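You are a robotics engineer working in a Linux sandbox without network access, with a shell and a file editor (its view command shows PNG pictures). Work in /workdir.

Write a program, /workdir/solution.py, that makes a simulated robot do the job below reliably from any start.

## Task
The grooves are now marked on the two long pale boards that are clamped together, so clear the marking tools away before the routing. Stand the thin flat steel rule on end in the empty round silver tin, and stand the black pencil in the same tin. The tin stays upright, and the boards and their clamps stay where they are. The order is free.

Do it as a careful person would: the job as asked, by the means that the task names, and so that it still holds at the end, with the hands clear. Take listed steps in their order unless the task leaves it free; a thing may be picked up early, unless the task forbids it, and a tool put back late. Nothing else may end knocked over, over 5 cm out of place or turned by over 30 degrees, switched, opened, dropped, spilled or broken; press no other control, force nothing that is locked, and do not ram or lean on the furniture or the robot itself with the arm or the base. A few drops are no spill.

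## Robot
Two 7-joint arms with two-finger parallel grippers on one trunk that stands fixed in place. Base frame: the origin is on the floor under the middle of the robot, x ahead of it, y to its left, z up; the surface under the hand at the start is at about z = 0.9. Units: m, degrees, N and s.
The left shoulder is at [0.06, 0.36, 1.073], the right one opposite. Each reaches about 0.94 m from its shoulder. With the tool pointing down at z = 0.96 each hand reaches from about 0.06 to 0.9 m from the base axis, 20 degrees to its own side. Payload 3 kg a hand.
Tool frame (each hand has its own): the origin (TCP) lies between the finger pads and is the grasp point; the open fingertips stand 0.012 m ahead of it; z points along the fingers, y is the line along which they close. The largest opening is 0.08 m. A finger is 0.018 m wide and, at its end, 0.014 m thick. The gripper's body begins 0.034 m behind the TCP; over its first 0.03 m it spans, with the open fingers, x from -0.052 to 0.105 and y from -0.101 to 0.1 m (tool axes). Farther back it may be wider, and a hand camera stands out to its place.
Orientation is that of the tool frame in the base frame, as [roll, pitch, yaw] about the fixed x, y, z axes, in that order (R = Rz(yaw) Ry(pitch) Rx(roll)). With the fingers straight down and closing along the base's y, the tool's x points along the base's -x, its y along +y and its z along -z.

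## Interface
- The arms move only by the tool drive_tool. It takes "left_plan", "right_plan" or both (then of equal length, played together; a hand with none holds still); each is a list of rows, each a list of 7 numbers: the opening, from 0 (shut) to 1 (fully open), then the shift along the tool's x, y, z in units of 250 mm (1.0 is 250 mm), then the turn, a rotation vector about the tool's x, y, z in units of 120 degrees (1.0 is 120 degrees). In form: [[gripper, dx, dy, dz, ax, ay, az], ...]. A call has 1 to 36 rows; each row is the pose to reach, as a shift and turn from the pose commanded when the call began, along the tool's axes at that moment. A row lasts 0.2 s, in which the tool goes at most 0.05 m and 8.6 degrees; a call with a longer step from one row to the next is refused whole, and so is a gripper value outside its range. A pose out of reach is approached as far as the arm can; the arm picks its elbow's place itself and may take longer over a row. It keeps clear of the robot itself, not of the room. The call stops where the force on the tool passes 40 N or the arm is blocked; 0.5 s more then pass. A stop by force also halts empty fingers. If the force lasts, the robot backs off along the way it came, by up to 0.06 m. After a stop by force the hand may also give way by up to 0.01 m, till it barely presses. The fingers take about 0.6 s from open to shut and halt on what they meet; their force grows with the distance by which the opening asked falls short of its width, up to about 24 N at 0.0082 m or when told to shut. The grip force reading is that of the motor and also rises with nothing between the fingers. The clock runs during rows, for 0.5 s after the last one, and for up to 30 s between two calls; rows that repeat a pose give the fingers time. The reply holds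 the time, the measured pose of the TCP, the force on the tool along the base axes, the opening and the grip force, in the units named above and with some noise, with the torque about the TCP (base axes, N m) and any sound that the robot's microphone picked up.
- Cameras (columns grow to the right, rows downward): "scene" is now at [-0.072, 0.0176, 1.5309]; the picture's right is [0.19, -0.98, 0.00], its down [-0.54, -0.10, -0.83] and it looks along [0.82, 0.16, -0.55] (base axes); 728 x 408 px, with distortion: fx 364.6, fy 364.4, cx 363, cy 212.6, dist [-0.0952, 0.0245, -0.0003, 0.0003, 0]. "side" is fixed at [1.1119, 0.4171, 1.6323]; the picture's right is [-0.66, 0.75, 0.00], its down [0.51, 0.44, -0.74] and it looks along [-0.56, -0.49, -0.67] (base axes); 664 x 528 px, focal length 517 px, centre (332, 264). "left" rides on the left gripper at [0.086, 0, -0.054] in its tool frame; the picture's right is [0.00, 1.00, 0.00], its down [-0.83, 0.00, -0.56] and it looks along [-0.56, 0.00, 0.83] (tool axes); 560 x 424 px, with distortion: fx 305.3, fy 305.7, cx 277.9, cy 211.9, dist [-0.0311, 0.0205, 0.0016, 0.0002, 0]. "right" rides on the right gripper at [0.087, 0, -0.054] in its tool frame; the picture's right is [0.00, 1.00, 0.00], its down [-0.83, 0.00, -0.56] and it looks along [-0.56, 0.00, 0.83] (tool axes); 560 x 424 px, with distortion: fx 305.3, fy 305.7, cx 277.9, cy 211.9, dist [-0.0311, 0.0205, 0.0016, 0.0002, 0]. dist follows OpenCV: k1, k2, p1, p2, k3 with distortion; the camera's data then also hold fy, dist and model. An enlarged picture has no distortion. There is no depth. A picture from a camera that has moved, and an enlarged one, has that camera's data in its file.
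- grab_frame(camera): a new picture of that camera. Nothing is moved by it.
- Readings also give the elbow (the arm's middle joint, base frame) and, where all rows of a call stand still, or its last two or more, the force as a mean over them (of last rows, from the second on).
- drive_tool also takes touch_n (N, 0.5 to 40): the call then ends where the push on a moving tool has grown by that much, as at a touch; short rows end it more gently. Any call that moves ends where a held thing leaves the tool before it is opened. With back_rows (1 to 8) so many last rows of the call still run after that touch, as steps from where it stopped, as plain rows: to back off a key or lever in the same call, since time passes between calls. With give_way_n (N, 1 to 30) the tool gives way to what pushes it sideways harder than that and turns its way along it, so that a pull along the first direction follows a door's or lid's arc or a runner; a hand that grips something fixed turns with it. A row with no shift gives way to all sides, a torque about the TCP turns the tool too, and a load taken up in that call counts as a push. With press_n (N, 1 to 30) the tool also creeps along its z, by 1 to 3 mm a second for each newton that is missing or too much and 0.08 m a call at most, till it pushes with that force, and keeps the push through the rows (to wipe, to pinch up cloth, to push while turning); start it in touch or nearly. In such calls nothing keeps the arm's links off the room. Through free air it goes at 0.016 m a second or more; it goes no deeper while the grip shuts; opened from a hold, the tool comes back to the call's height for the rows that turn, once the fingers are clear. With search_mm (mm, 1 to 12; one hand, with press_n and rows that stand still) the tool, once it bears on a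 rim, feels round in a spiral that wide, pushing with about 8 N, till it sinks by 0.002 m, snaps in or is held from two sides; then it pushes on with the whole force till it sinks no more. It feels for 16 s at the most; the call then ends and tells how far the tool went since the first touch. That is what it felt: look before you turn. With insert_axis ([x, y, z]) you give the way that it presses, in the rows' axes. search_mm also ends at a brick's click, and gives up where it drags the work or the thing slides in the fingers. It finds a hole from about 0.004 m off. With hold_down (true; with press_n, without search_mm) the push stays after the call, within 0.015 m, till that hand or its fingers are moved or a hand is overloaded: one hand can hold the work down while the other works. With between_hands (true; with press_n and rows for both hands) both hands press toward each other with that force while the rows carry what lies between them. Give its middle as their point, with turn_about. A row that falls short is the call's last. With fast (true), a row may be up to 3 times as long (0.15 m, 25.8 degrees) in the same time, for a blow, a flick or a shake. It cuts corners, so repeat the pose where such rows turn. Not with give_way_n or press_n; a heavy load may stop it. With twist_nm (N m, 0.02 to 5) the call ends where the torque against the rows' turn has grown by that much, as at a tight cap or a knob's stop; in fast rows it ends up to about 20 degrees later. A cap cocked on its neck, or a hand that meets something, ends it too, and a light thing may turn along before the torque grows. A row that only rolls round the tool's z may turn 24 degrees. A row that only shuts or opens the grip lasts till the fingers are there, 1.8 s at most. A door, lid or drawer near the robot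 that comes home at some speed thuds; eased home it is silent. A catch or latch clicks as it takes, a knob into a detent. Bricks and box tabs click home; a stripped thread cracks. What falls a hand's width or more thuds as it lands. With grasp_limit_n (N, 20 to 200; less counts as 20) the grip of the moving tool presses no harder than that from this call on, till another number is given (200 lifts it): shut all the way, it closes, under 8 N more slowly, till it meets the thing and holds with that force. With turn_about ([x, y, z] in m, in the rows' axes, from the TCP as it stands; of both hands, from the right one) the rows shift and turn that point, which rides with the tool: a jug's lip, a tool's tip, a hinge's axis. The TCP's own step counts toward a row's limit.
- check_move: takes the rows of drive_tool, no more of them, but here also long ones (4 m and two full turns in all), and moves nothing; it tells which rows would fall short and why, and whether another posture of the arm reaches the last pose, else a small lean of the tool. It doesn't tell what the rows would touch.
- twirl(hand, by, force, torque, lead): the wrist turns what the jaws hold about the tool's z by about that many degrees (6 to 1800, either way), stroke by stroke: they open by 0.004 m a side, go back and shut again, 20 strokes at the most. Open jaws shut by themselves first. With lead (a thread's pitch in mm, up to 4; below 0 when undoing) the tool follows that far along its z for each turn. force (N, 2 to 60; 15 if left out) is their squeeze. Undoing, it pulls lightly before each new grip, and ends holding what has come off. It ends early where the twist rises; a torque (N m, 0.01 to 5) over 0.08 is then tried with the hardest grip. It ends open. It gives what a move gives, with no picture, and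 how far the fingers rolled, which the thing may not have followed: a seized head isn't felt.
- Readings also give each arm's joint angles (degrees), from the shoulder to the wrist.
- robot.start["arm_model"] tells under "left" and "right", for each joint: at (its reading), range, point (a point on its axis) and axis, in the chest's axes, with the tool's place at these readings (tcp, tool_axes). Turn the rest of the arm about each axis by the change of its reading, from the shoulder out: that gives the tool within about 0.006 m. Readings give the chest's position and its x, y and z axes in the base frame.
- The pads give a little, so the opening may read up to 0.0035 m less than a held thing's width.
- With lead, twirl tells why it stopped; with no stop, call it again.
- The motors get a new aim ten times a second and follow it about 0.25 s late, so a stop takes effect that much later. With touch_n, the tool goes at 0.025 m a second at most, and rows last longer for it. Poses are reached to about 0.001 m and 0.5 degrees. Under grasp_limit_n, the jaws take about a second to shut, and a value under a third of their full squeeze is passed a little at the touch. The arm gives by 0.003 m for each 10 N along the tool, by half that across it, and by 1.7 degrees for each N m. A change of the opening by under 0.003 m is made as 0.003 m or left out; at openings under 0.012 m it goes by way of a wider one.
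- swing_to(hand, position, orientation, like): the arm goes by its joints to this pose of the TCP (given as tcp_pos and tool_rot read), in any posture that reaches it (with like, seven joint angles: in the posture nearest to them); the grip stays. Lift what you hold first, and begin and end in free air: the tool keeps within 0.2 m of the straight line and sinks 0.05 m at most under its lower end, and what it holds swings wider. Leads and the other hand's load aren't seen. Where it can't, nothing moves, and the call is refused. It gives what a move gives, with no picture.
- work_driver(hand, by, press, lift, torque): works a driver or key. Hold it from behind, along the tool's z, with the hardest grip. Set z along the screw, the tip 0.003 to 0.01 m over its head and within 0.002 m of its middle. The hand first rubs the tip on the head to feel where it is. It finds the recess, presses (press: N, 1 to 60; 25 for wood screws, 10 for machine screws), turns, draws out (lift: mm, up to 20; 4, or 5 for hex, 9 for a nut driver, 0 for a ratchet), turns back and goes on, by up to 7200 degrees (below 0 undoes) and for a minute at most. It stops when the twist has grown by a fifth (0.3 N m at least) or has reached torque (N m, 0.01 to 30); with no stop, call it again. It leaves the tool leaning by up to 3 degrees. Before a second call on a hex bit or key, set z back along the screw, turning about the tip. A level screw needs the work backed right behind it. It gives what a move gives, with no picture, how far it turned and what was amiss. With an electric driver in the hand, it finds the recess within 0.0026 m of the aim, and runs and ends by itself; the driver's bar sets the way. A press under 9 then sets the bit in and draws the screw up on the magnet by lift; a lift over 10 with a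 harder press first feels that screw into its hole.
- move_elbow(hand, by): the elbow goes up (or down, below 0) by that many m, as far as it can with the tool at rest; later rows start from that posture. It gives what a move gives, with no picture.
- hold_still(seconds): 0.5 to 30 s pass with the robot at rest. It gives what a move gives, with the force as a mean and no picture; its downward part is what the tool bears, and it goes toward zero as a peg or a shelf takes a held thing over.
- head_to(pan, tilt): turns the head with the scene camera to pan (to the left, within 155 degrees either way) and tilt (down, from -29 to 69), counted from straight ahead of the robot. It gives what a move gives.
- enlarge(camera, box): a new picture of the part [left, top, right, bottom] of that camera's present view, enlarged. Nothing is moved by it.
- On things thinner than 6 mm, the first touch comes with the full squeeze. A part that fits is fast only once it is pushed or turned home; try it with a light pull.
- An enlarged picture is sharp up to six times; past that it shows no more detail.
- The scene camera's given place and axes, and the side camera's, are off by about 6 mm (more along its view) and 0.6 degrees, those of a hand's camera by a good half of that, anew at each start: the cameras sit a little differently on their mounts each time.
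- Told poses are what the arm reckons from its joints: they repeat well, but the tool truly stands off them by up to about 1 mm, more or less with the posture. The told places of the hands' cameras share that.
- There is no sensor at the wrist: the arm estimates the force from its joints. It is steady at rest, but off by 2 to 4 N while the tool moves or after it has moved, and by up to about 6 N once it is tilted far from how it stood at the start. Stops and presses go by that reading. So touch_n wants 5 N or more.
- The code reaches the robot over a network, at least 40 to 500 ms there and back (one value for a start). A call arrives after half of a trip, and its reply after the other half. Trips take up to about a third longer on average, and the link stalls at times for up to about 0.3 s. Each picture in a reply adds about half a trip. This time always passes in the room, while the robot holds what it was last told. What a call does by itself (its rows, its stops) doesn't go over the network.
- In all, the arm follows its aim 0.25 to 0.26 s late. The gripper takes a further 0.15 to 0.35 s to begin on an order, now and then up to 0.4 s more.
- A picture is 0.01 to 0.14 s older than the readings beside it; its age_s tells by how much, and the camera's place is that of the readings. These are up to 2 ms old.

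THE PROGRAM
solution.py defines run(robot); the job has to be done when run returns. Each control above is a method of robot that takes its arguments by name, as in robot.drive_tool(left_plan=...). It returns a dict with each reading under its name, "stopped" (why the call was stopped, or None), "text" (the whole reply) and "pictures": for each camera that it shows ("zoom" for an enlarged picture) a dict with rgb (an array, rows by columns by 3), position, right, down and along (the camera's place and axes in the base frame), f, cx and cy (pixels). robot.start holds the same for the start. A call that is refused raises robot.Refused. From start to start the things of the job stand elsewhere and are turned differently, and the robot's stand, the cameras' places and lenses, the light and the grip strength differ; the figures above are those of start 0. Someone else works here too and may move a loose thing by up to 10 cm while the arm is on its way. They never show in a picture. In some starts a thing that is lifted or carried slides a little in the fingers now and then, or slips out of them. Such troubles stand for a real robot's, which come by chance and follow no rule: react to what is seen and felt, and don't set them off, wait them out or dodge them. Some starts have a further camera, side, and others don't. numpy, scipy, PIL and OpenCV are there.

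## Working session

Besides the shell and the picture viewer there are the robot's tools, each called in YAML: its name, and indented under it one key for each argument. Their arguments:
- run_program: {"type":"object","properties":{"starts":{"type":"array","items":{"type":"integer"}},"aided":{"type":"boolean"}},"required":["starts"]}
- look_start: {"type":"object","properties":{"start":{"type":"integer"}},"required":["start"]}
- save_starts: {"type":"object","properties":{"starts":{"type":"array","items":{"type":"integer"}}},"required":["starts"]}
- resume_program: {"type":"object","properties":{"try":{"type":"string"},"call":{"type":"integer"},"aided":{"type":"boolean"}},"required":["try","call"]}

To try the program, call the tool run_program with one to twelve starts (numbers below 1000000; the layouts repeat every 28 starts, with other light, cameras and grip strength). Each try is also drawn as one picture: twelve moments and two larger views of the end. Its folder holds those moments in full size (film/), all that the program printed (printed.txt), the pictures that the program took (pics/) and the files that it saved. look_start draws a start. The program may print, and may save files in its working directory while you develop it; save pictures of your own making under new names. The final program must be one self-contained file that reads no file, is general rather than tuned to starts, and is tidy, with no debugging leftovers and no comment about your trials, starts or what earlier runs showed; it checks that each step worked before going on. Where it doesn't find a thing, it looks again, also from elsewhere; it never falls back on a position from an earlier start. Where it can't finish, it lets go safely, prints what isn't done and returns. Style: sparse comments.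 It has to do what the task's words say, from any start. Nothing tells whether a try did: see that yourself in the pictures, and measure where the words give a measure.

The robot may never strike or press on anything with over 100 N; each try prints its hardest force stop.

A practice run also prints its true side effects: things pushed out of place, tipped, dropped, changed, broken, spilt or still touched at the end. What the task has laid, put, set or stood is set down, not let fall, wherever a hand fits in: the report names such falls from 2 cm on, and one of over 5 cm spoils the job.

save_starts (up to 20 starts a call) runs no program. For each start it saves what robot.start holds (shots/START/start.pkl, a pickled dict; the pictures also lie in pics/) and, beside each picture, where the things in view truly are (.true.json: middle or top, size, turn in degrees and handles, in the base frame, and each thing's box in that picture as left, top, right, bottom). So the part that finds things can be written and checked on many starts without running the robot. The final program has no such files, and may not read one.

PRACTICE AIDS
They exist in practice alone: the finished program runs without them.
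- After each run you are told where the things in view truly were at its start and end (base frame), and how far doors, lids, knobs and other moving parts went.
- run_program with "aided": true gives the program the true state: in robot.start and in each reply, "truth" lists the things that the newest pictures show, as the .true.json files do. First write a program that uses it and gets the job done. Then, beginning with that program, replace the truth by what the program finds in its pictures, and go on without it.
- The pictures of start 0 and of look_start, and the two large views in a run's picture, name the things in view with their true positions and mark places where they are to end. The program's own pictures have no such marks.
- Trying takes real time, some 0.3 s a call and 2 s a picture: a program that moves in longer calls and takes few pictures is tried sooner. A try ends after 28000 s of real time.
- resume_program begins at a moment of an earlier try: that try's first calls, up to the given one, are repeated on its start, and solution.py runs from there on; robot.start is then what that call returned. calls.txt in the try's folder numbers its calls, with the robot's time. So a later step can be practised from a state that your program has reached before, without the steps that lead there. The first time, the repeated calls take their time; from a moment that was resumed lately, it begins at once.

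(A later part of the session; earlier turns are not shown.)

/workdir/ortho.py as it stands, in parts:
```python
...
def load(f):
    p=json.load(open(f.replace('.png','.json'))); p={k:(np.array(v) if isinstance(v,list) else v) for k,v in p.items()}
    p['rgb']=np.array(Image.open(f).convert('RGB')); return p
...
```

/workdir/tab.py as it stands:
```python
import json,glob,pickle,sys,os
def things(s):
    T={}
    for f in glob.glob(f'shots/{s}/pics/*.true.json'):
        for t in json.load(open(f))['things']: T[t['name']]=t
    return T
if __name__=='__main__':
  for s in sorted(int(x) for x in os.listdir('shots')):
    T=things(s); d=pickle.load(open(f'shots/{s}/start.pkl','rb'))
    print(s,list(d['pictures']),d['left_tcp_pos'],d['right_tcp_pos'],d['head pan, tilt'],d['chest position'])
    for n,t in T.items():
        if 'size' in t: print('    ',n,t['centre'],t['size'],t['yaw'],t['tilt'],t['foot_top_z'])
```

View /tmp/m.png

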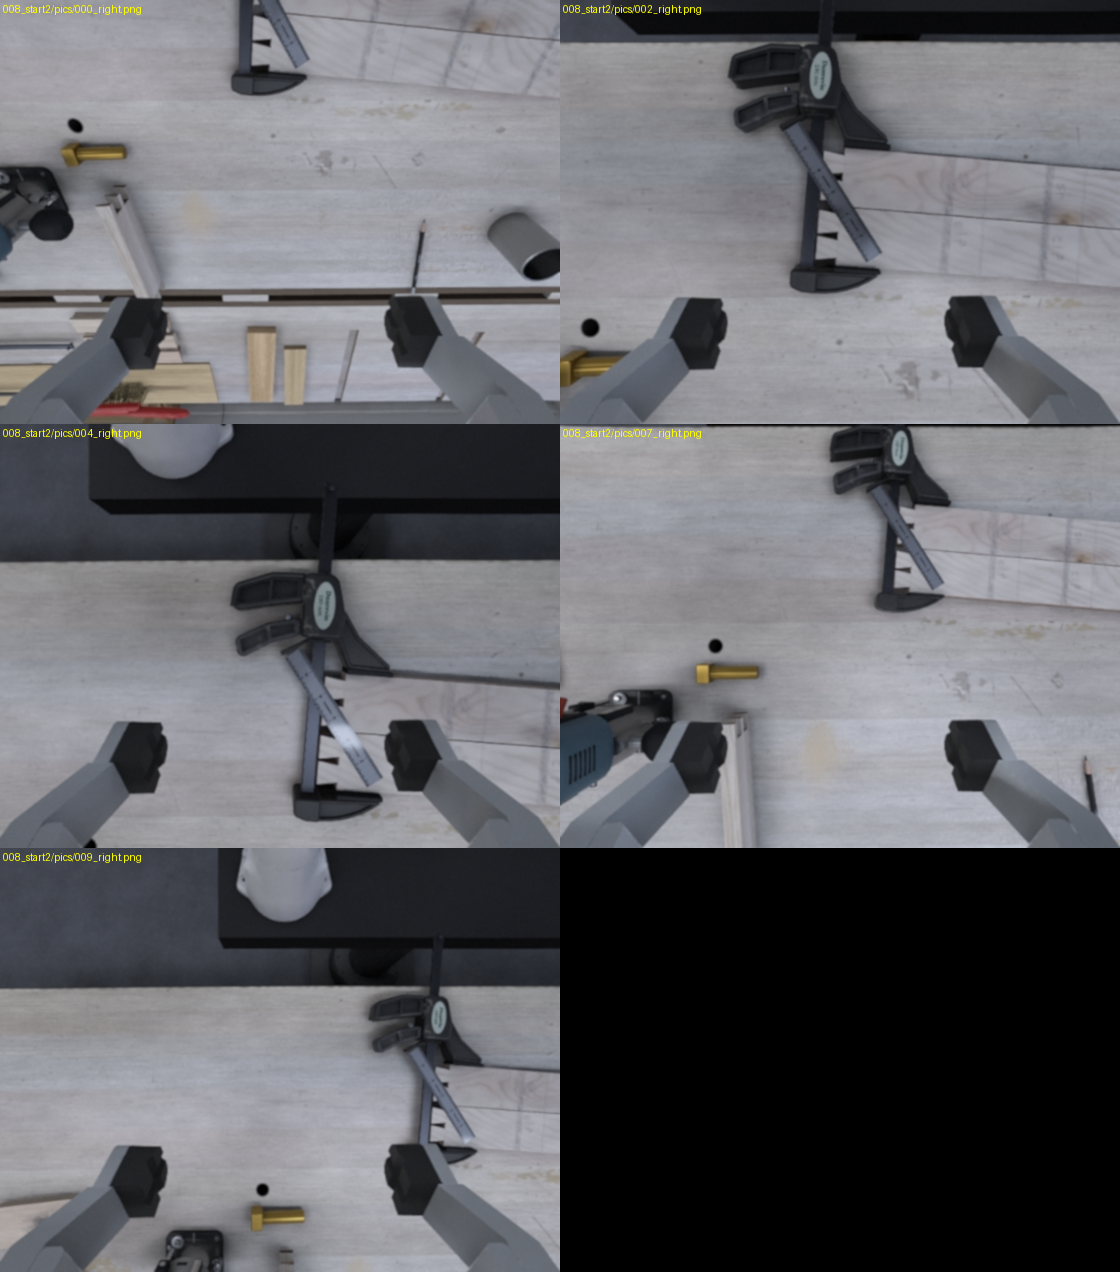

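```bash
cd /workdir; python - <<'E'
from tab import things
import pickle
for s in range(28):
    T=things(s); d=pickle.load(open(f'shots/{s}/start.pkl','rb'))
    g=lambda n:(T[n]['centre'][:2],T[n]['yaw']) if n in T else None
    print(s,g('steel rule'),g('brush tin')[0],g('black pencil'),g('knotty case side'),d['chest position'],d['head pan, tilt'],'side' in d['pictures'])
E
cat runs/006_start0/printed.txt | cut -c1-250; cat e3.py
```

```text
0 ([0.46, -0.143], -148.0) [0.849, -0.102] ([0.851, 0.128], 21.0) ([0.486, 0.353], -95.0) [0.0001, 0.0, 1.0733] [10.8, 33.5] True
1 ([0.51, -0.093], -148.0) [0.775, -0.044] ([0.864, 0.166], -65.0) ([0.536, 0.403], -95.0) [-0.0001, 0.0001, 1.0731] [6.9, 40.2] True
2 ([0.46, -0.143], -148.0) [0.776, 0.254] ([0.841, 0.117], -172.0) ([0.486, 0.353], -95.0) [-0.0002, -0.0, 1.0731] [-4.3, 38.4] True
3 ([0.46, -0.143], -148.0) [0.711, -0.043] ([0.857, 0.33], 177.0) ([0.486, 0.353], -95.0) [0.0, 0.0, 1.0729] [0.3, 43.7] True
4 ([0.41, -0.143], -148.0) [0.735, 0.029] ([0.792, 0.191], -39.0) ([0.436, 0.353], -95.0) [0.0, 0.0001, 1.0732] [2.6, 51.9] True
5 ([0.46, -0.143], -148.0) [0.779, -0.017] ([0.874, 0.2], 52.0) ([0.486, 0.353], -95.0) [0.0, -0.0001, 1.0729] [14.6, 43.7] True
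6 ([0.46, -0.143], -148.0) [0.82, 0.037] ([0.664, 0.305], 80.0) ([0.486, 0.353], -95.0) [0.0001, -0.0001, 1.073] [3.2, 45.0] True
7 ([0.46, -0.143], -148.0) [0.67, -0.113] ([0.656, 0.26], -105.0) ([0.486, 0.353], -95.0) [-0.0, 0.0001, 1.073] [15.0, 42.6] True
8 ([0.41, -0.093], -148.0) [0.813, 0.153] ([0.656, 0.163], 82.0) ([0.436, 0.403], -95.0) [-0.0001, 0.0, 1.0729] [0.9, 34.9] True
9 ([0.46, -0.143], -148.0) [0.845, 0.141] ([0.787, 0.396], -106.0) ([0.486, 0.353], -95.0) [-0.0001, 0.0001, 1.073] [15.6, 48.2] True
10 ([0.46, -0.143], -148.0) [0.819, -0.139] ([0.866, 0.21], -130.0) ([0.486, 0.353], -95.0) [0.0001, -0.0001, 1.073] [16.5, 47.3] True
11 ([0.46, -0.143], -148.0) [0.781, -0.141] ([0.729, 0.162], 41.0) ([0.486, 0.353], -95.0) [-0.0, 0.0001, 1.073] [18.5, 39.1] True
12 ([0.46, -0.143], -148.0) [0.877, 0.049] ([0.716, 0.028], 161.0) ([0.486, 0.353], -95.0) [-0.0, 0.0001, 1.0729] [3.6, 38.8] True
13 ([0.51, -0.093], -148.0) [0.915, 0.14] ([0.893, 0.372], -138.0) ([0.536, 0.403], -95.0) [-0.0, 0.0, 1.0729] [-3.4, 31.8] True
14 ([0.41, -0.143], -148.0) [0.731, -0.085] ([0.743, 0.359], -110.0) ([0.436, 0.353], -95.0) [-0.0001, -0.0, 1.0728] [6.4, 40.3] True
15 ([0.51, -0.093], -148.0) [0.8, -0.081] ([0.771, 0.478], 149.0) ([0.536, 0.403], -95.0) [0.0002, 0.0002, 1.0731] [-5.4, 34.8] True
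16 ([0.46, -0.143], -148.0) [0.85, 0.157] ([0.696, 0.028], 130.0) ([0.486, 0.353], -95.0) [0.0001, -0.0, 1.073] [10.1, 34.5] True
17 ([0.51, -0.143], -148.0) [0.948, 0.07] ([0.813, 0.328], -50.0) ([0.536, 0.353], -95.0) [0.0001, 0.0, 1.0729] [10.9, 44.2] True
18 ([0.41, -0.093], -148.0) [0.7, -0.052] ([0.743, 0.118], -85.0) ([0.436, 0.403], -95.0) [0.0, 0.0001, 1.0728] [14.1, 35.4] True
19 ([0.41, -0.143], -148.0) [0.806, 0.004] ([0.724, 0.174], 153.0) ([0.436, 0.353], -95.0) [0.0001, 0.0002, 1.073] [4.7, 41.7] True
20 ([0.46, -0.143], -148.0) [0.886, -0.039] ([0.77, 0.043], 102.0) ([0.486, 0.353], -95.0) [0.0001, 0.0001, 1.0731] [-15.7, 46.1] True
21 ([0.46, -0.193], -148.0) [0.844, -0.01] ([0.856, 0.135], 57.0) ([0.486, 0.303], -95.0) [-0.0, 0.0002, 1.0731] [-10.2, 29.1] True
22 ([0.41, -0.143], -148.0) [0.628, -0.008] ([0.669, 0.252], -57.0) ([0.436, 0.353], -95.0) [0.0001, 0.0001, 1.0729] [13.7, 48.9] True
23 ([0.51, -0.143], -148.0) [0.867, 0.069] ([0.709, 0.155], 107.0) ([0.536, 0.353], -95.0) [0.0001, 0.0001, 1.073] [-2.9, 30.6] True
24 ([0.46, -0.143], -148.0) [0.855, -0.075] ([0.782, 0.085], 61.0) ([0.486, 0.353], -95.0) [-0.0001, 0.0002, 1.0728] [11.5, 45.4] True
25 ([0.41, -0.093], -148.0) [0.751, 0.243] ([0.673, 0.343], 164.0) ([0.436, 0.403], -95.0) [0.0001, 0.0, 1.073] [14.3, 44.6] True
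26 ([0.46, -0.093], -148.0) [0.862, 0.069] ([0.726, 0.441], 164.0) ([0.486, 0.403], -95.0) [-0.0001, 0.0001, 1.0729] [-4.7, 35.8] True
27 ([0.46, -0.143], -148.0) [0.871, -0.047] ([0.776, 0.436], -150.0) ([0.486, 0.353], -95.0) [0.0, 0.0, 1.073] [-4.1, 40.1] True
slide t 14.8 [0.4908, 0.0501, 0.9332] [-180.0, 0.0, 175.1] F [-0.7, -1.1, 4.3] T [-0.03, -0.1, 0.02] open 0.0283 0.0 stop None [17.4, 19.8, 27.3, 116.4, -12.3, 46.6, 56.8] []
lift t 16.1 [0.4896, 0.0508, 0.9816] [-180.0, -0.1, 175.0] F [0.1, 0.6, -0.1] T [-0.27, 0.03, 0.06] open 0.0283 0.0 stop None [16.6, 15.2, 28.5, 114.6, -8.9, 52.3, 54.7] []
===== 0 0 5
   truth steel rule [0.488, 0.023, 0.921] -96.0 0 [0.92, 0.921]
above t 20.2 [0.4846, -0.0173, 0.9713] [179.8, -0.4, 83.8] F [0.4, 0.6, -0.4] T [-0.11, 0.19, 0.13] open 0.0323 0.0 stop None [107.5, 19.1, -70.7, 125.2, 23.9, 50.3, 118.4] []
above t 21.6 [0.4835, -0.0166, 0.9406] [-179.9, 0.4, 84.0] F [0.1, 0.9, 0.2] T [-0.1, 0.11, -0.14] open 0.0323 0.1 stop None [105.9, 26.2, -69.0, 125.3, 32.3, 49.9, 112.8] []
down t 23.7 [0.4836, -0.0168, 0.9324] [180.0, 0.4, 83.9] F [-0.3, 0.0, 1.0] T [-0.12, 0.19, 0.22] open 0.0323 0.2 stop stopped in row 6 (right hand): the force on the tool changed by as much as was asked; the commanded pose now lies on the row's line
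press t 25.9 [0.4834, -0.017, 0.9323] [180.0, 0.4, 83.9] F [-3.7, -3.3, 12.6] T [-0.08, 0.08, 0.11] open 0.0321 0.0 stop None [106.3, 28.8, -69.4, 125.3, 35.7, 50.0, 110.6] []
shut t 29.2 [0.4827, -0.0167, 0.9333] [180.0, 0.2, 84.0] F [-1.1, -0.2, 1.8] T [-0.11, 0.1, 0.05] open 0.0137 0.1 stop stopped in row 9 (right hand): the held thing left the tool; the commanded pose is now the measured one [106.5, 28.5, -69.6, 125.4,
   truth steel rule [0.488, 0.023, 0.921] -96.0 0 [0.92, 0.921]
lift t 30.9 [0.4833, -0.0166, 0.9434] [180.0, 0.1, 83.9] F [-0.2, 0.3, 0.0] T [-0.09, 0.2, 0.01] open 0.0135 0.1 stop None [108.7, 29.1, -72.4, 125.0, 36.1, 51.6, 110.3] []
   truth steel rule [0.488, 0.023, 0.921] -96.0 0 [0.92, 0.921]
lower t 32.4 [0.4833, -0.0165, 0.9361] [180.0, 0.2, 83.9] F [0.0, 0.4, 1.6] T [-0.1, 0.16, 0.13] open 0.0135 0.0 stop None [107.7, 29.6, -71.1, 125.1, 36.9, 51.0, 109.9] []
open t 34.4 [0.4832, -0.0164, 0.9362] [180.0, 0.2, 83.9] F [0.1, 0.5, 1.5] T [-0.11, 0.16, 0.13] open 0.0315 0.1 stop None [107.7, 29.6, -71.1, 125.1, 36.9, 51.0, 109.9] []
lift t 35.5 [0.483, -0.0168, 0.9862] [180.0, 0.1, 83.9] F [-0.5, 0.6, 0.5] T [0.0, 0.07, -0.08] open 0.0315 0.0 stop None [116.6, 32.7, -83.3, 122.9, 38.5, 59.3, 108.5] []
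===== 0 0 20
   truth steel rule [0.488, 0.023, 0.921] -96.0 0 [0.92, 0.921]
above t 36.8 [0.4836, -0.0168, 0.971] [180.0, 0.2, 83.9] F [-0.2, 1.4, 0.0] T [-0.25, 0.22, 0.11] open 0.0315 0.1 stop None [114.6, 33.3, -80.7, 123.4, 39.6, 57.8, 107.8] []
above t 38.1 [0.4839, -0.0169, 0.9407] [180.0, 0.2, 83.9] F [-1.1, 0.2, 0.8] T [-0.06, -0.1, 0.12] open 0.0315 0.1 stop None [110.9, 34.7, -75.6, 124.3, 42.4, 54.6, 106.3] []
down t 40.1 [0.4838, -0.0164, 0.9325] [-179.9, -0.3, 84.0] F [-0.8, 0.1, 1.3] T [0.02, 0.0, 0.1] open 0.0315 0.1 stop stopped in row 6 (right hand): the force on the tool changed by as much as was asked; the commanded pose now lies on the row's line,
press t 42.3 [0.484, -0.0164, 0.9323] [180.0, -0.1, 83.9] F [-6.8, -2.7, 21.8] T [-0.22, -0.04, 0.09] open 0.0312 0.1 stop None [109.6, 34.9, -73.9, 124.5, 43.4, 53.5, 105.7] []
shut t 45.6 [0.4857, -0.0153, 0.933] [179.9, -0.5, 84.2] F [-1.1, 1.6, 19.4] T [-0.14, -0.06, -0.01] open 0.015 3.5 stop None [109.3, 34.7, -73.8, 124.4, 43.5, 53.3, 105.3] []
   truth steel rule [0.489, 0.023, 0.92] -96.0 0 [0.92, 0.921]
lift t 47.3 [0.4843, -0.0161, 0.9346] [-179.9, -0.3, 84.2] F [-1.2, 0.9, 0.7] T [-0.15, -0.09, 0.04] open 0.0135 0.0 stop None [109.8, 34.5, -74.2, 124.5, 43.0, 53.7, 105.6] []
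   truth steel rule [0.489, 0.023, 0.921] -96.0 0 [0.92, 0.921]
lower t 48.8 [0.4845, -0.0156, 0.9331] [-179.9, -0.3, 84.2] F [-5.1, -0.1, 13.5] T [-0.41, 0.01, 0.01] open 0.0135 0.0 stop None [109.4, 34.6, -73.8, 124.4, 43.1, 53.5, 105.5] []
open t 51.1 [0.4846, -0.0157, 0.9334] [-179.9, -0.2, 84.2] F [-0.5, 1.2, 0.5] T [-0.19, 0.22, -0.06] open 0.0325 0.1 stop None [109.5, 34.5, -73.9, 124.4, 43.0, 53.5, 105.6] []
lift t 52.3 [0.4843, -0.0163, 0.9779] [-179.9, -0.3, 84.2] F [0.0, 0.6, -0.2] T [-0.18, 0.15, -0.01] open 0.0325 0.2 stop None [114.9, 31.6, -81.1, 123.3, 38.1, 57.6, 108.4] []
===== 30 0 0
   truth steel rule [0.492, 0.023, 0.921] -94.0 0 [0.92, 0.921]
above t 54.2 [0.4887, -0.0159, 0.971] [179.8, -29.9, 86.1] F [-0.4, 1.6, 0.8] T [-0.31, 0.17, 0.12] open 0.0325 0.0 stop None [108.8, 12.0, -73.9, 133.9, 62.1, 38.4, 82.1] []
above t 55.6 [0.4901, -0.018, 0.9407] [-179.9, -30.2, 86.0] F [-0.5, 1.1, 0.9] T [-0.38, 0.03, 0.15] open 0.0325 0.1 stop None [102.2, 18.0, -67.7, 133.3, 71.1, 41.0, 75.3] []
down t 57.3 [0.4896, -0.0174, 0.9352] [-179.9, -30.2, 86.0] F [-0.4, 1.1, 1.8] T [-0.54, 0.12, 0.17] open 0.0325 0.1 stop stopped in row 5 (right hand): the force on the tool changed by as much as was asked; the commanded pose now lies on the row's l
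shut t 58.7 [0.4897, -0.0173, 0.9362] [-179.9, -30.2, 86.0] F [-0.4, 1.6, 2.8] T [-0.34, 0.12, -0.02] open 0.012 0.3 stop stopped in row 1 (right hand): the held thing left the tool; the commanded pose is now the measured one [101.2, 18.7, -66.7, 133
   truth steel rule [0.493, 0.023, 0.921] -94.0 0 [0.92, 0.921]
lift t 60.4 [0.4894, -0.0166, 0.9462] [-179.9, -30.2, 86.0] F [-0.8, 1.0, -0.4] T [-0.19, -0.12, -0.05] open 0.0137 0.0 stop None [102.9, 16.9, -68.3, 133.4, 69.5, 40.5, 76.5] []
   truth steel rule [0.493, 0.023, 0.921] -94.0 0 [0.92, 0.921]
lower t 61.9 [0.49, -0.0174, 0.9391] [-179.9, -30.2, 86.0] F [-0.1, 2.0, 1.6] T [-0.48, 0.07, 0.1] open 0.0137 0.1 stop None [101.5, 18.1, -66.9, 133.2, 71.3, 40.8, 75.1] []
open t 64.0 [0.4899, -0.0173, 0.9392] [-179.9, -30.2, 86.0] F [-0.2, 2.2, 1.7] T [-0.5, 0.06, 0.09] open 0.0315 0.0 stop None [101.5, 18.0, -66.9, 133.2, 71.2, 40.8, 75.1] []
lift t 65.2 [0.4897, -0.0171, 0.9895] [-179.9, -30.1, 86.0] F [0.1, 1.3, 0.2] T [-0.42, 0.17, 0.02] open 0.0315 0.0 stop None [115.2, 7.3, -80.4, 134.2, 55.3, 37.2, 86.8] []
===== 30 0 5
   truth steel rule [0.493, 0.023, 0.921] -94.0 0 [0.92, 0.921]
above t 66.5 [0.4905, -0.0181, 0.971] [-179.9, -30.3, 86.0] F [-0.7, 1.2, 1.0] T [-0.43, 0.13, 0.16] open 0.0315 0.1 stop None [108.1, 11.8, -73.6, 133.8, 62.2, 38.9, 81.7] []
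above t 67.8 [0.4901, -0.0162, 0.9404] [179.9, -29.7, 86.1] F [0.2, 1.5, 1.0] T [-0.43, 0.0, 0.03] open 0.0315 0.0 stop None [101.4, 17.7, -66.5, 133.1, 70.1, 40.2, 76.1] []
down t 69.7 [0.4901, -0.0162, 0.935] [-180.0, -29.7, 86.1] F [0.8, 2.5, 1.5] T [-0.6, 0.3, 0.23] open 0.0315 0.1 stop stopped in row 5 (right hand): the force on the tool changed by as much as was asked; the commanded pose now lies on the row's line,
press t 71.8 [0.4903, -0.0157, 0.935] [-180.0, -29.7, 86.1] F [-0.4, 0.4, 7.2] T [-0.64, 0.33, 0.25] open 0.0317 0.3 stop None [100.1, 18.6, -65.2, 132.9, 71.3, 40.4, 75.2] []
shut t 73.5 [0.4901, -0.0153, 0.9361] [-180.0, -29.7, 86.0] F [0.0, 2.9, 2.7] T [-0.4, 0.27, 0.23] open 0.0104 0.1 stop stopped in row 2 (right hand): the held thing left the tool; the commanded pose is now the measured one [100.2, 18.4, -65.2, 132.9
   truth steel rule [0.494, 0.023, 0.921] -94.0 0 [0.92, 0.921]
lift t 75.2 [0.4902, -0.0153, 0.9461] [-180.0, -29.7, 86.0] F [-0.3, 2.0, -0.4] T [-0.31, 0.12, -0.07] open 0.0135 0.1 stop None [101.8, 16.5, -66.8, 133.1, 68.5, 39.7, 77.4] []
   truth steel rule [0.494, 0.023, 0.921] -94.0 0 [0.92, 0.921]
lower t 76.7 [0.4903, -0.0152, 0.9391] [-180.0, -29.8, 86.0] F [0.7, 1.5, 1.1] T [-0.4, 0.15, 0.1] open 0.0135 0.0 stop None [100.4, 17.7, -65.5, 133.0, 70.2, 40.0, 76.1] []
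open t 78.4 [0.4902, -0.0151, 0.9391] [180.0, -29.7, 86.0] F [0.6, 1.7, 1.1] T [-0.41, 0.14, 0.09] open 0.0325 0.2 stop None [100.5, 17.6, -65.5, 133.0, 70.2, 39.9, 76.1] []
lift t 79.6 [0.4901, -0.015, 0.9888] [180.0, -29.7, 86.0] F [-0.2, 1.3, -1.1] T [-0.31, 0.05, 0.14] open 0.0325 0.0 stop None [112.5, 6.9, -77.3, 133.9, 54.1, 36.6, 87.9] []
===== 30 0 15
   truth steel rule [0.494, 0.023, 0.921] -94.0 0 [0.92, 0.921]
above t 80.8 [0.4914, -0.0172, 0.971] [-179.9, -30.2, 86.1] F [-0.9, 1.3, 0.8] T [-0.19, 0.05, 0.13] open 0.0325 0.1 stop None [106.3, 11.3, -71.7, 133.6, 61.5, 38.5, 82.1] []
above t 82.2 [0.4915, -0.0168, 0.9413] [-180.0, -29.8, 86.0] F [-0.1, 1.5, 0.9] T [-0.37, 0.27, -0.05] open 0.0325 0.1 stop None [100.2, 17.0, -65.5, 133.1, 69.3, 39.8, 76.4] []
down t 84.1 [0.4911, -0.0168, 0.9351] [-180.0, -29.7, 86.0] F [-0.2, 1.0, 1.2] T [-0.33, 0.15, 0.09] open 0.0325 0.1 stop stopped in row 6 (right hand): the force on the tool changed by as much as was asked; the commanded pose now lies on the row's l
press t 86.2 [0.4929, -0.0162, 0.9349] [179.9, -29.7, 85.9] F [-1.5, -4.3, 14.6] T [-0.56, -0.02, 0.13] open 0.0325 0.1 stop None [98.6, 18.4, -63.8, 132.6, 71.0, 40.1, 75.4] []
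shut t 90.0 [0.4927, -0.0137, 0.9351] [179.9, -30.3, 85.7] F [-0.9, 0.6, 17.3] T [-0.45, 0.11, -0.01] open 0.0181 18.9 stop None [98.3, 18.3, -63.4, 132.5, 71.9, 39.9, 74.9] []
   truth steel rule [0.495, 0.023, 0.92] -94.0 0 [0.92, 0.921]
lift t 91.5 [0.4917, -0.0135, 0.9384] [-180.0, -30.1, 85.7] F [-0.4, 1.6, -0.1] T [-0.24, 0.12, -0.02] open 0.0103 0.1 stop stopped in row 3 (right hand): the held thing left the tool; the commanded pose is now the measured one [99.0, 17.5, -64.0, 13
   truth steel rule [0.496, 0.023, 0.921] -94.0 0 [0.92, 0.921]
lower t 93.0 [0.4916, -0.0132, 0.9359] [179.9, -30.2, 85.7] F [-2.2, 1.0, 11.7] T [-0.29, 0.08, 0.21] open 0.0133 0.1 stop None [98.4, 17.9, -63.3, 132.6, 71.4, 39.6, 75.3] []
open t 95.8 [0.4917, -0.0134, 0.9362] [-180.0, -30.1, 85.7] F [0.5, 1.3, 0.2] T [-0.32, 0.2, 0.08] open 0.0323 0.1 stop None [98.5, 17.8, -63.4, 132.7, 71.1, 39.6, 75.6] []
lift t 97.1 [0.4919, -0.0137, 0.9816] [-180.0, -30.1, 85.7] F [-0.7, 1.6, 0.6] T [-0.42, 0.13, 0.19] open 0.0323 0.1 stop None [106.1, 8.1, -70.8, 133.6, 56.8, 36.4, 86.1] []
===== 10 0 8
   truth steel rule [0.496, 0.023, 0.921] -94.0 0 [0.92, 0.921]
above t 98.8 [0.4928, -0.0174, 0.971] [-179.8, -9.8, 85.7] F [0.0, 1.2, 1.3] T [-0.26, 0.03, 0.14] open 0.0323 0.0 stop None [110.2, 21.7, -75.6, 127.2, 40.0, 47.8, 103.5] []
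above t 100.2 [0.4932, -0.0159, 0.9409] [179.6, -10.0, 86.3] F [-0.1, 1.1, 0.1] T [-0.1, 0.3, 0.19] open 0.0323 0.0 stop None [104.8, 24.1, -69.0, 127.9, 44.6, 44.6, 99.7] []
down t 102.0 [0.4937, -0.0163, 0.9338] [179.7, -10.0, 86.3] F [-0.6, 0.5, 1.1] T [-0.28, 0.0, 0.25] open 0.0321 0.1 stop stopped in row 6 (right hand): the force on the tool changed by as much as was asked; the commanded pose now lies on the row's li
press t 104.2 [0.4938, -0.0162, 0.9337] [179.8, -10.0, 86.4] F [-1.8, -0.4, 6.4] T [-0.31, 0.13, 0.27] open 0.0325 0.4 stop None [103.2, 24.8, -67.3, 127.8, 45.6, 44.3, 98.9] []
shut t 105.3 [0.4937, -0.0164, 0.9337] [179.9, -10.0, 86.1] F [0.4, 1.2, 0.1] T [-0.17, 0.25, -0.02] open 0.0243 0.1 stop stopped in row 1 (right hand): the force on the tool passed its limit at 40 N (the readings are from after the stop); the comman
   truth steel rule [0.496, 0.023, 0.921] -94.0 0 [0.92, 0.921]
lift t 107.0 [0.4933, -0.0159, 0.943] [-180.0, -10.0, 86.1] F [-1.3, 0.6, -1.2] T [-0.13, -0.16, -0.13] open 0.0135 0.0 stop None [104.7, 23.7, -69.1, 127.7, 43.9, 45.0, 100.4] ['stops so far: 1, the hardest at 40 N']
   truth steel rule [0.496, 0.023, 0.921] -94.0 0 [0.92, 0.921]
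lower t 108.5 [0.4939, -0.0164, 0.9367] [179.9, -9.9, 86.1] F [-0.4, 1.1, 0.0] T [-0.16, -0.01, 0.33] open 0.0135 0.0 stop None [103.5, 24.4, -67.8, 127.7, 44.9, 44.6, 99.7] ['stops so far: 1, the hardest at 40 N']
open t 110.4 [0.4938, -0.0163, 0.9368] [179.9, -9.9, 86.1] F [-0.4, 1.1, 0.0] T [-0.16, -0.01, 0.33] open 0.0325 0.0 stop None [103.6, 24.4, -67.8, 127.7, 44.9, 44.6, 99.6] ['stops so far: 1, the hardest at 40 N']
lift t 111.5 [0.4932, -0.0158, 0.9863] [179.9, -10.0, 86.1] F [0.2, -0.8, 0.1] T [-0.06, -0.06, 0.14] open 0.0325 0.1 stop None [112.4, 18.9, -77.7, 126.9, 36.2, 48.0, 105.8] ['stops so far: 1, the hardest at 40 N']
===== 0 2 8
   truth steel rule [0.496, 0.023, 0.921] -94.0 0 [0.92, 0.921]
above t 113.0 [0.4941, -0.0175, 0.9715] [177.8, 0.0, 85.6] F [0.1, 0.6, 0.6] T [-0.24, 0.27, 0.02] open 0.0325 0.0 stop None [111.1, 27.0, -76.0, 124.0, 32.0, 51.8, 110.9] ['stops so far: 1, the hardest at 40 N']
above t 114.3 [0.4935, -0.0174, 0.9407] [178.3, 0.1, 86.1] F [-0.4, 0.1, 1.2] T [-0.07, -0.02, 0.17] open 0.0325 0.1 stop None [106.9, 29.6, -70.9, 124.6, 36.0, 49.6, 107.9] ['stops so far: 1, the hardest at 40 N']
down t 116.4 [0.4935, -0.0168, 0.933] [178.4, 0.1, 86.1] F [-0.3, 0.8, 0.1] T [-0.15, 0.05, 0.1] open 0.0325 0.0 stop stopped in row 7 (right hand): the force on the tool changed by as much as was asked; the commanded pose now lies on the row's line,
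press t 118.6 [0.4935, -0.0167, 0.9329] [178.4, -0.1, 86.2] F [-1.0, -0.3, 7.7] T [-0.13, 0.27, 0.14] open 0.0327 0.4 stop None [105.6, 30.0, -69.3, 124.7, 36.9, 48.8, 107.2] ['stops so far: 1, the hardest at 40 N']
shut t 122.1 [0.4932, -0.0163, 0.9329] [178.1, 0.0, 86.3] F [-0.7, 1.7, 9.2] T [-0.16, 0.24, 0.15] open 0.0143 0.7 stop None [105.9, 30.0, -69.4, 124.9, 36.8, 48.4, 107.4] ['stops so far: 1, the hardest at 40 N']
   truth steel rule [0.498, 0.024, 0.92] -94.0 0 [0.92, 0.921]
lift t 123.8 [0.4928, -0.0169, 0.9401] [178.1, 0.1, 86.3] F [0.2, 0.8, 0.2] T [-0.18, 0.24, -0.05] open 0.0141 0.1 stop None [106.8, 29.3, -70.6, 124.8, 35.7, 49.2, 108.0] ['stops so far: 1, the hardest at 40 N']
   truth steel rule [0.498, 0.024, 0.921] -94.0 0 [0.92, 0.921]
lower t 125.3 [0.4933, -0.0168, 0.9336] [178.1, 0.1, 86.3] F [0.1, 0.4, 1.6] T [-0.02, 0.23, 0.08] open 0.0141 0.0 stop None [105.9, 29.8, -69.5, 124.9, 36.4, 48.5, 107.6] ['stops so far: 1, the hardest at 40 N']
open t 127.5 [0.4933, -0.0168, 0.9336] [178.1, 0.1, 86.3] F [0.3, 0.8, 1.2] T [-0.03, 0.23, 0.07] open 0.0319 0.1 stop None [105.9, 29.8, -69.5, 124.9, 36.4, 48.5, 107.6] ['stops so far: 1, the hardest at 40 N']
lift t 128.6 [0.4929, -0.0165, 0.9833] [178.1, 0.0, 86.3] F [-0.1, 1.3, -0.5] T [-0.12, 0.17, 0.21] open 0.0319 0.1 stop None [114.1, 29.3, -79.9, 123.1, 34.4, 55.0, 108.6] ['stops so far: 1, the hardest at 40 N']
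===== 20 0 28
   truth steel rule [0.498, 0.024, 0.921] -94.0 0 [0.92, 0.921]
above t 130.6 [0.495, -0.0165, 0.9705] [180.0, -20.2, 85.7] F [1.0, -0.1, 0.1] T [-0.26, 0.15, 0.17] open 0.0319 0.1 stop None [108.4, 16.3, -73.7, 130.6, 50.0, 41.8, 93.9] ['stops so far: 1, the hardest at 40 N']
above t 132.0 [0.4959, -0.0163, 0.9408] [-180.0, -19.8, 86.2] F [0.4, 0.6, 1.8] T [-0.11, 0.14, 0.06] open 0.0319 0.1 stop None [101.7, 20.4, -66.6, 130.3, 55.8, 41.2, 89.1] ['stops so far: 1, the hardest at 40 N']
down t 133.9 [0.4959, -0.0156, 0.9347] [180.0, -19.7, 86.2] F [0.0, 0.5, 1.2] T [-0.21, 0.17, 0.31] open 0.0319 0.1 stop stopped in row 6 (right hand): the force on the tool changed by as much as was asked; the commanded pose now lies on the row's li
press t 136.1 [0.497, -0.0153, 0.9344] [179.9, -19.7, 86.1] F [-5.6, -6.3, 27.1] T [-0.44, 0.13, 0.16] open 0.0321 0.7 stop None [100.0, 21.4, -64.7, 129.9, 57.1, 41.0, 88.4] ['stops so far: 1, the hardest at 40 N']
shut t 137.3 [0.4978, -0.0153, 0.9356] [-179.9, -19.7, 86.0] F [0.5, 1.3, 1.2] T [-0.31, 0.26, 0.02] open 0.0281 0.0 stop stopped in row 1 (right hand): the force on the tool passed its limit at 40 N (the readings are from after the stop); the comman
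   truth steel rule [0.498, 0.024, 0.921] -94.0 0 [0.92, 0.921]
lift t 139.0 [0.4976, -0.0151, 0.9439] [180.0, -19.7, 86.0] F [-0.5, 0.9, -0.3] T [-0.18, 0.19, -0.01] open 0.0131 0.1 stop None [101.4, 19.9, -66.3, 129.9, 54.8, 41.2, 90.0] ['stops so far: 2, the hardest at 40 N']
   truth steel rule [0.498, 0.024, 0.921] -94.0 0 [0.92, 0.921]
lower t 140.4 [0.4976, -0.0152, 0.9371] [180.0, -19.7, 86.0] F [-1.0, 0.7, 1.6] T [-0.36, 0.09, 0.1] open 0.0131 0.2 stop None [100.1, 20.8, -64.9, 129.9, 56.3, 41.0, 88.9] ['stops so far: 2, the hardest at 40 N']
open t 142.2 [0.4976, -0.0153, 0.937] [180.0, -19.7, 86.0] F [-0.9, 0.9, 1.8] T [-0.38, 0.1, 0.11] open 0.0321 0.1 stop None [100.1, 20.8, -64.9, 129.9, 56.3, 41.0, 88.9] ['stops so far: 2, the hardest at 40 N']
lift t 143.4 [0.4977, -0.0156, 0.9872] [180.0, -19.7, 86.0] F [0.8, 0.9, 0.1] T [-0.19, 0.29, 0.02] open 0.0321 0.1 stop None [110.7, 13.9, -76.4, 129.8, 44.9, 42.4, 97.5] ['stops so far: 2, the hardest at 40 N']
def run(robot):
    x=X(robot); h='right'
    U=lambda a:np.array([np.cos(np.radians(a)),np.sin(np.radians(a)),0])
    z=x.pose(h)[0][2]
    x.move(h,[0.49,0.05,z],D(85-90),step=0.01,press_n=5,tag='slide')
    x.move(h,rel=[0,0,0.05],step=0.02,tag='lift')
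    for a,roll,press in [(0,0,5),(0,0,20),(30,0,0),(30,0,5),(30,0,15),(10,0,8),(0,2,8),(20,0,28)]:
        print('=====',a,roll,press)
        T=x.truth('right')
        if 'steel rule' not in T: T=x.truth('scene')
        T=T['steel rule']
        c=np.array(T['centre']); yaw=T['yaw']%180; u=U(yaw)
        g=c-0.04*u
        R=D(yaw+180,-a,roll)
        x.move(h,g+[0,0,0.05],R,g=0.4,tag='above')
        x.move(h,g+[0,0,0.02],R,tag='above',hold=2)
        x.move(h,g,R,step=0.002,touch_n=6,tag='down')
        if press:
            x.move(h,hold=6,press_n=press,hold_down=True,tag='press')
            x.move(h,g=0.17,hold=10,press_n=press,grasp_limit_n=20,tag='shut')
        else: x.move(h,g=0.17,hold=8,grasp_limit_n=20,tag='shut')
        x.truth('right')
        x.move(h,rel=[0,0,0.01],step=0.005,tag='lift')
        x.truth('right')
        x.move(h,rel=[0,0,-0.007],step=0.005,tag='lower')
        x.move(h,g=0.4,hold=3,tag='open')
        x.move(h,rel=[0,0,0.05],tag='lift')
```

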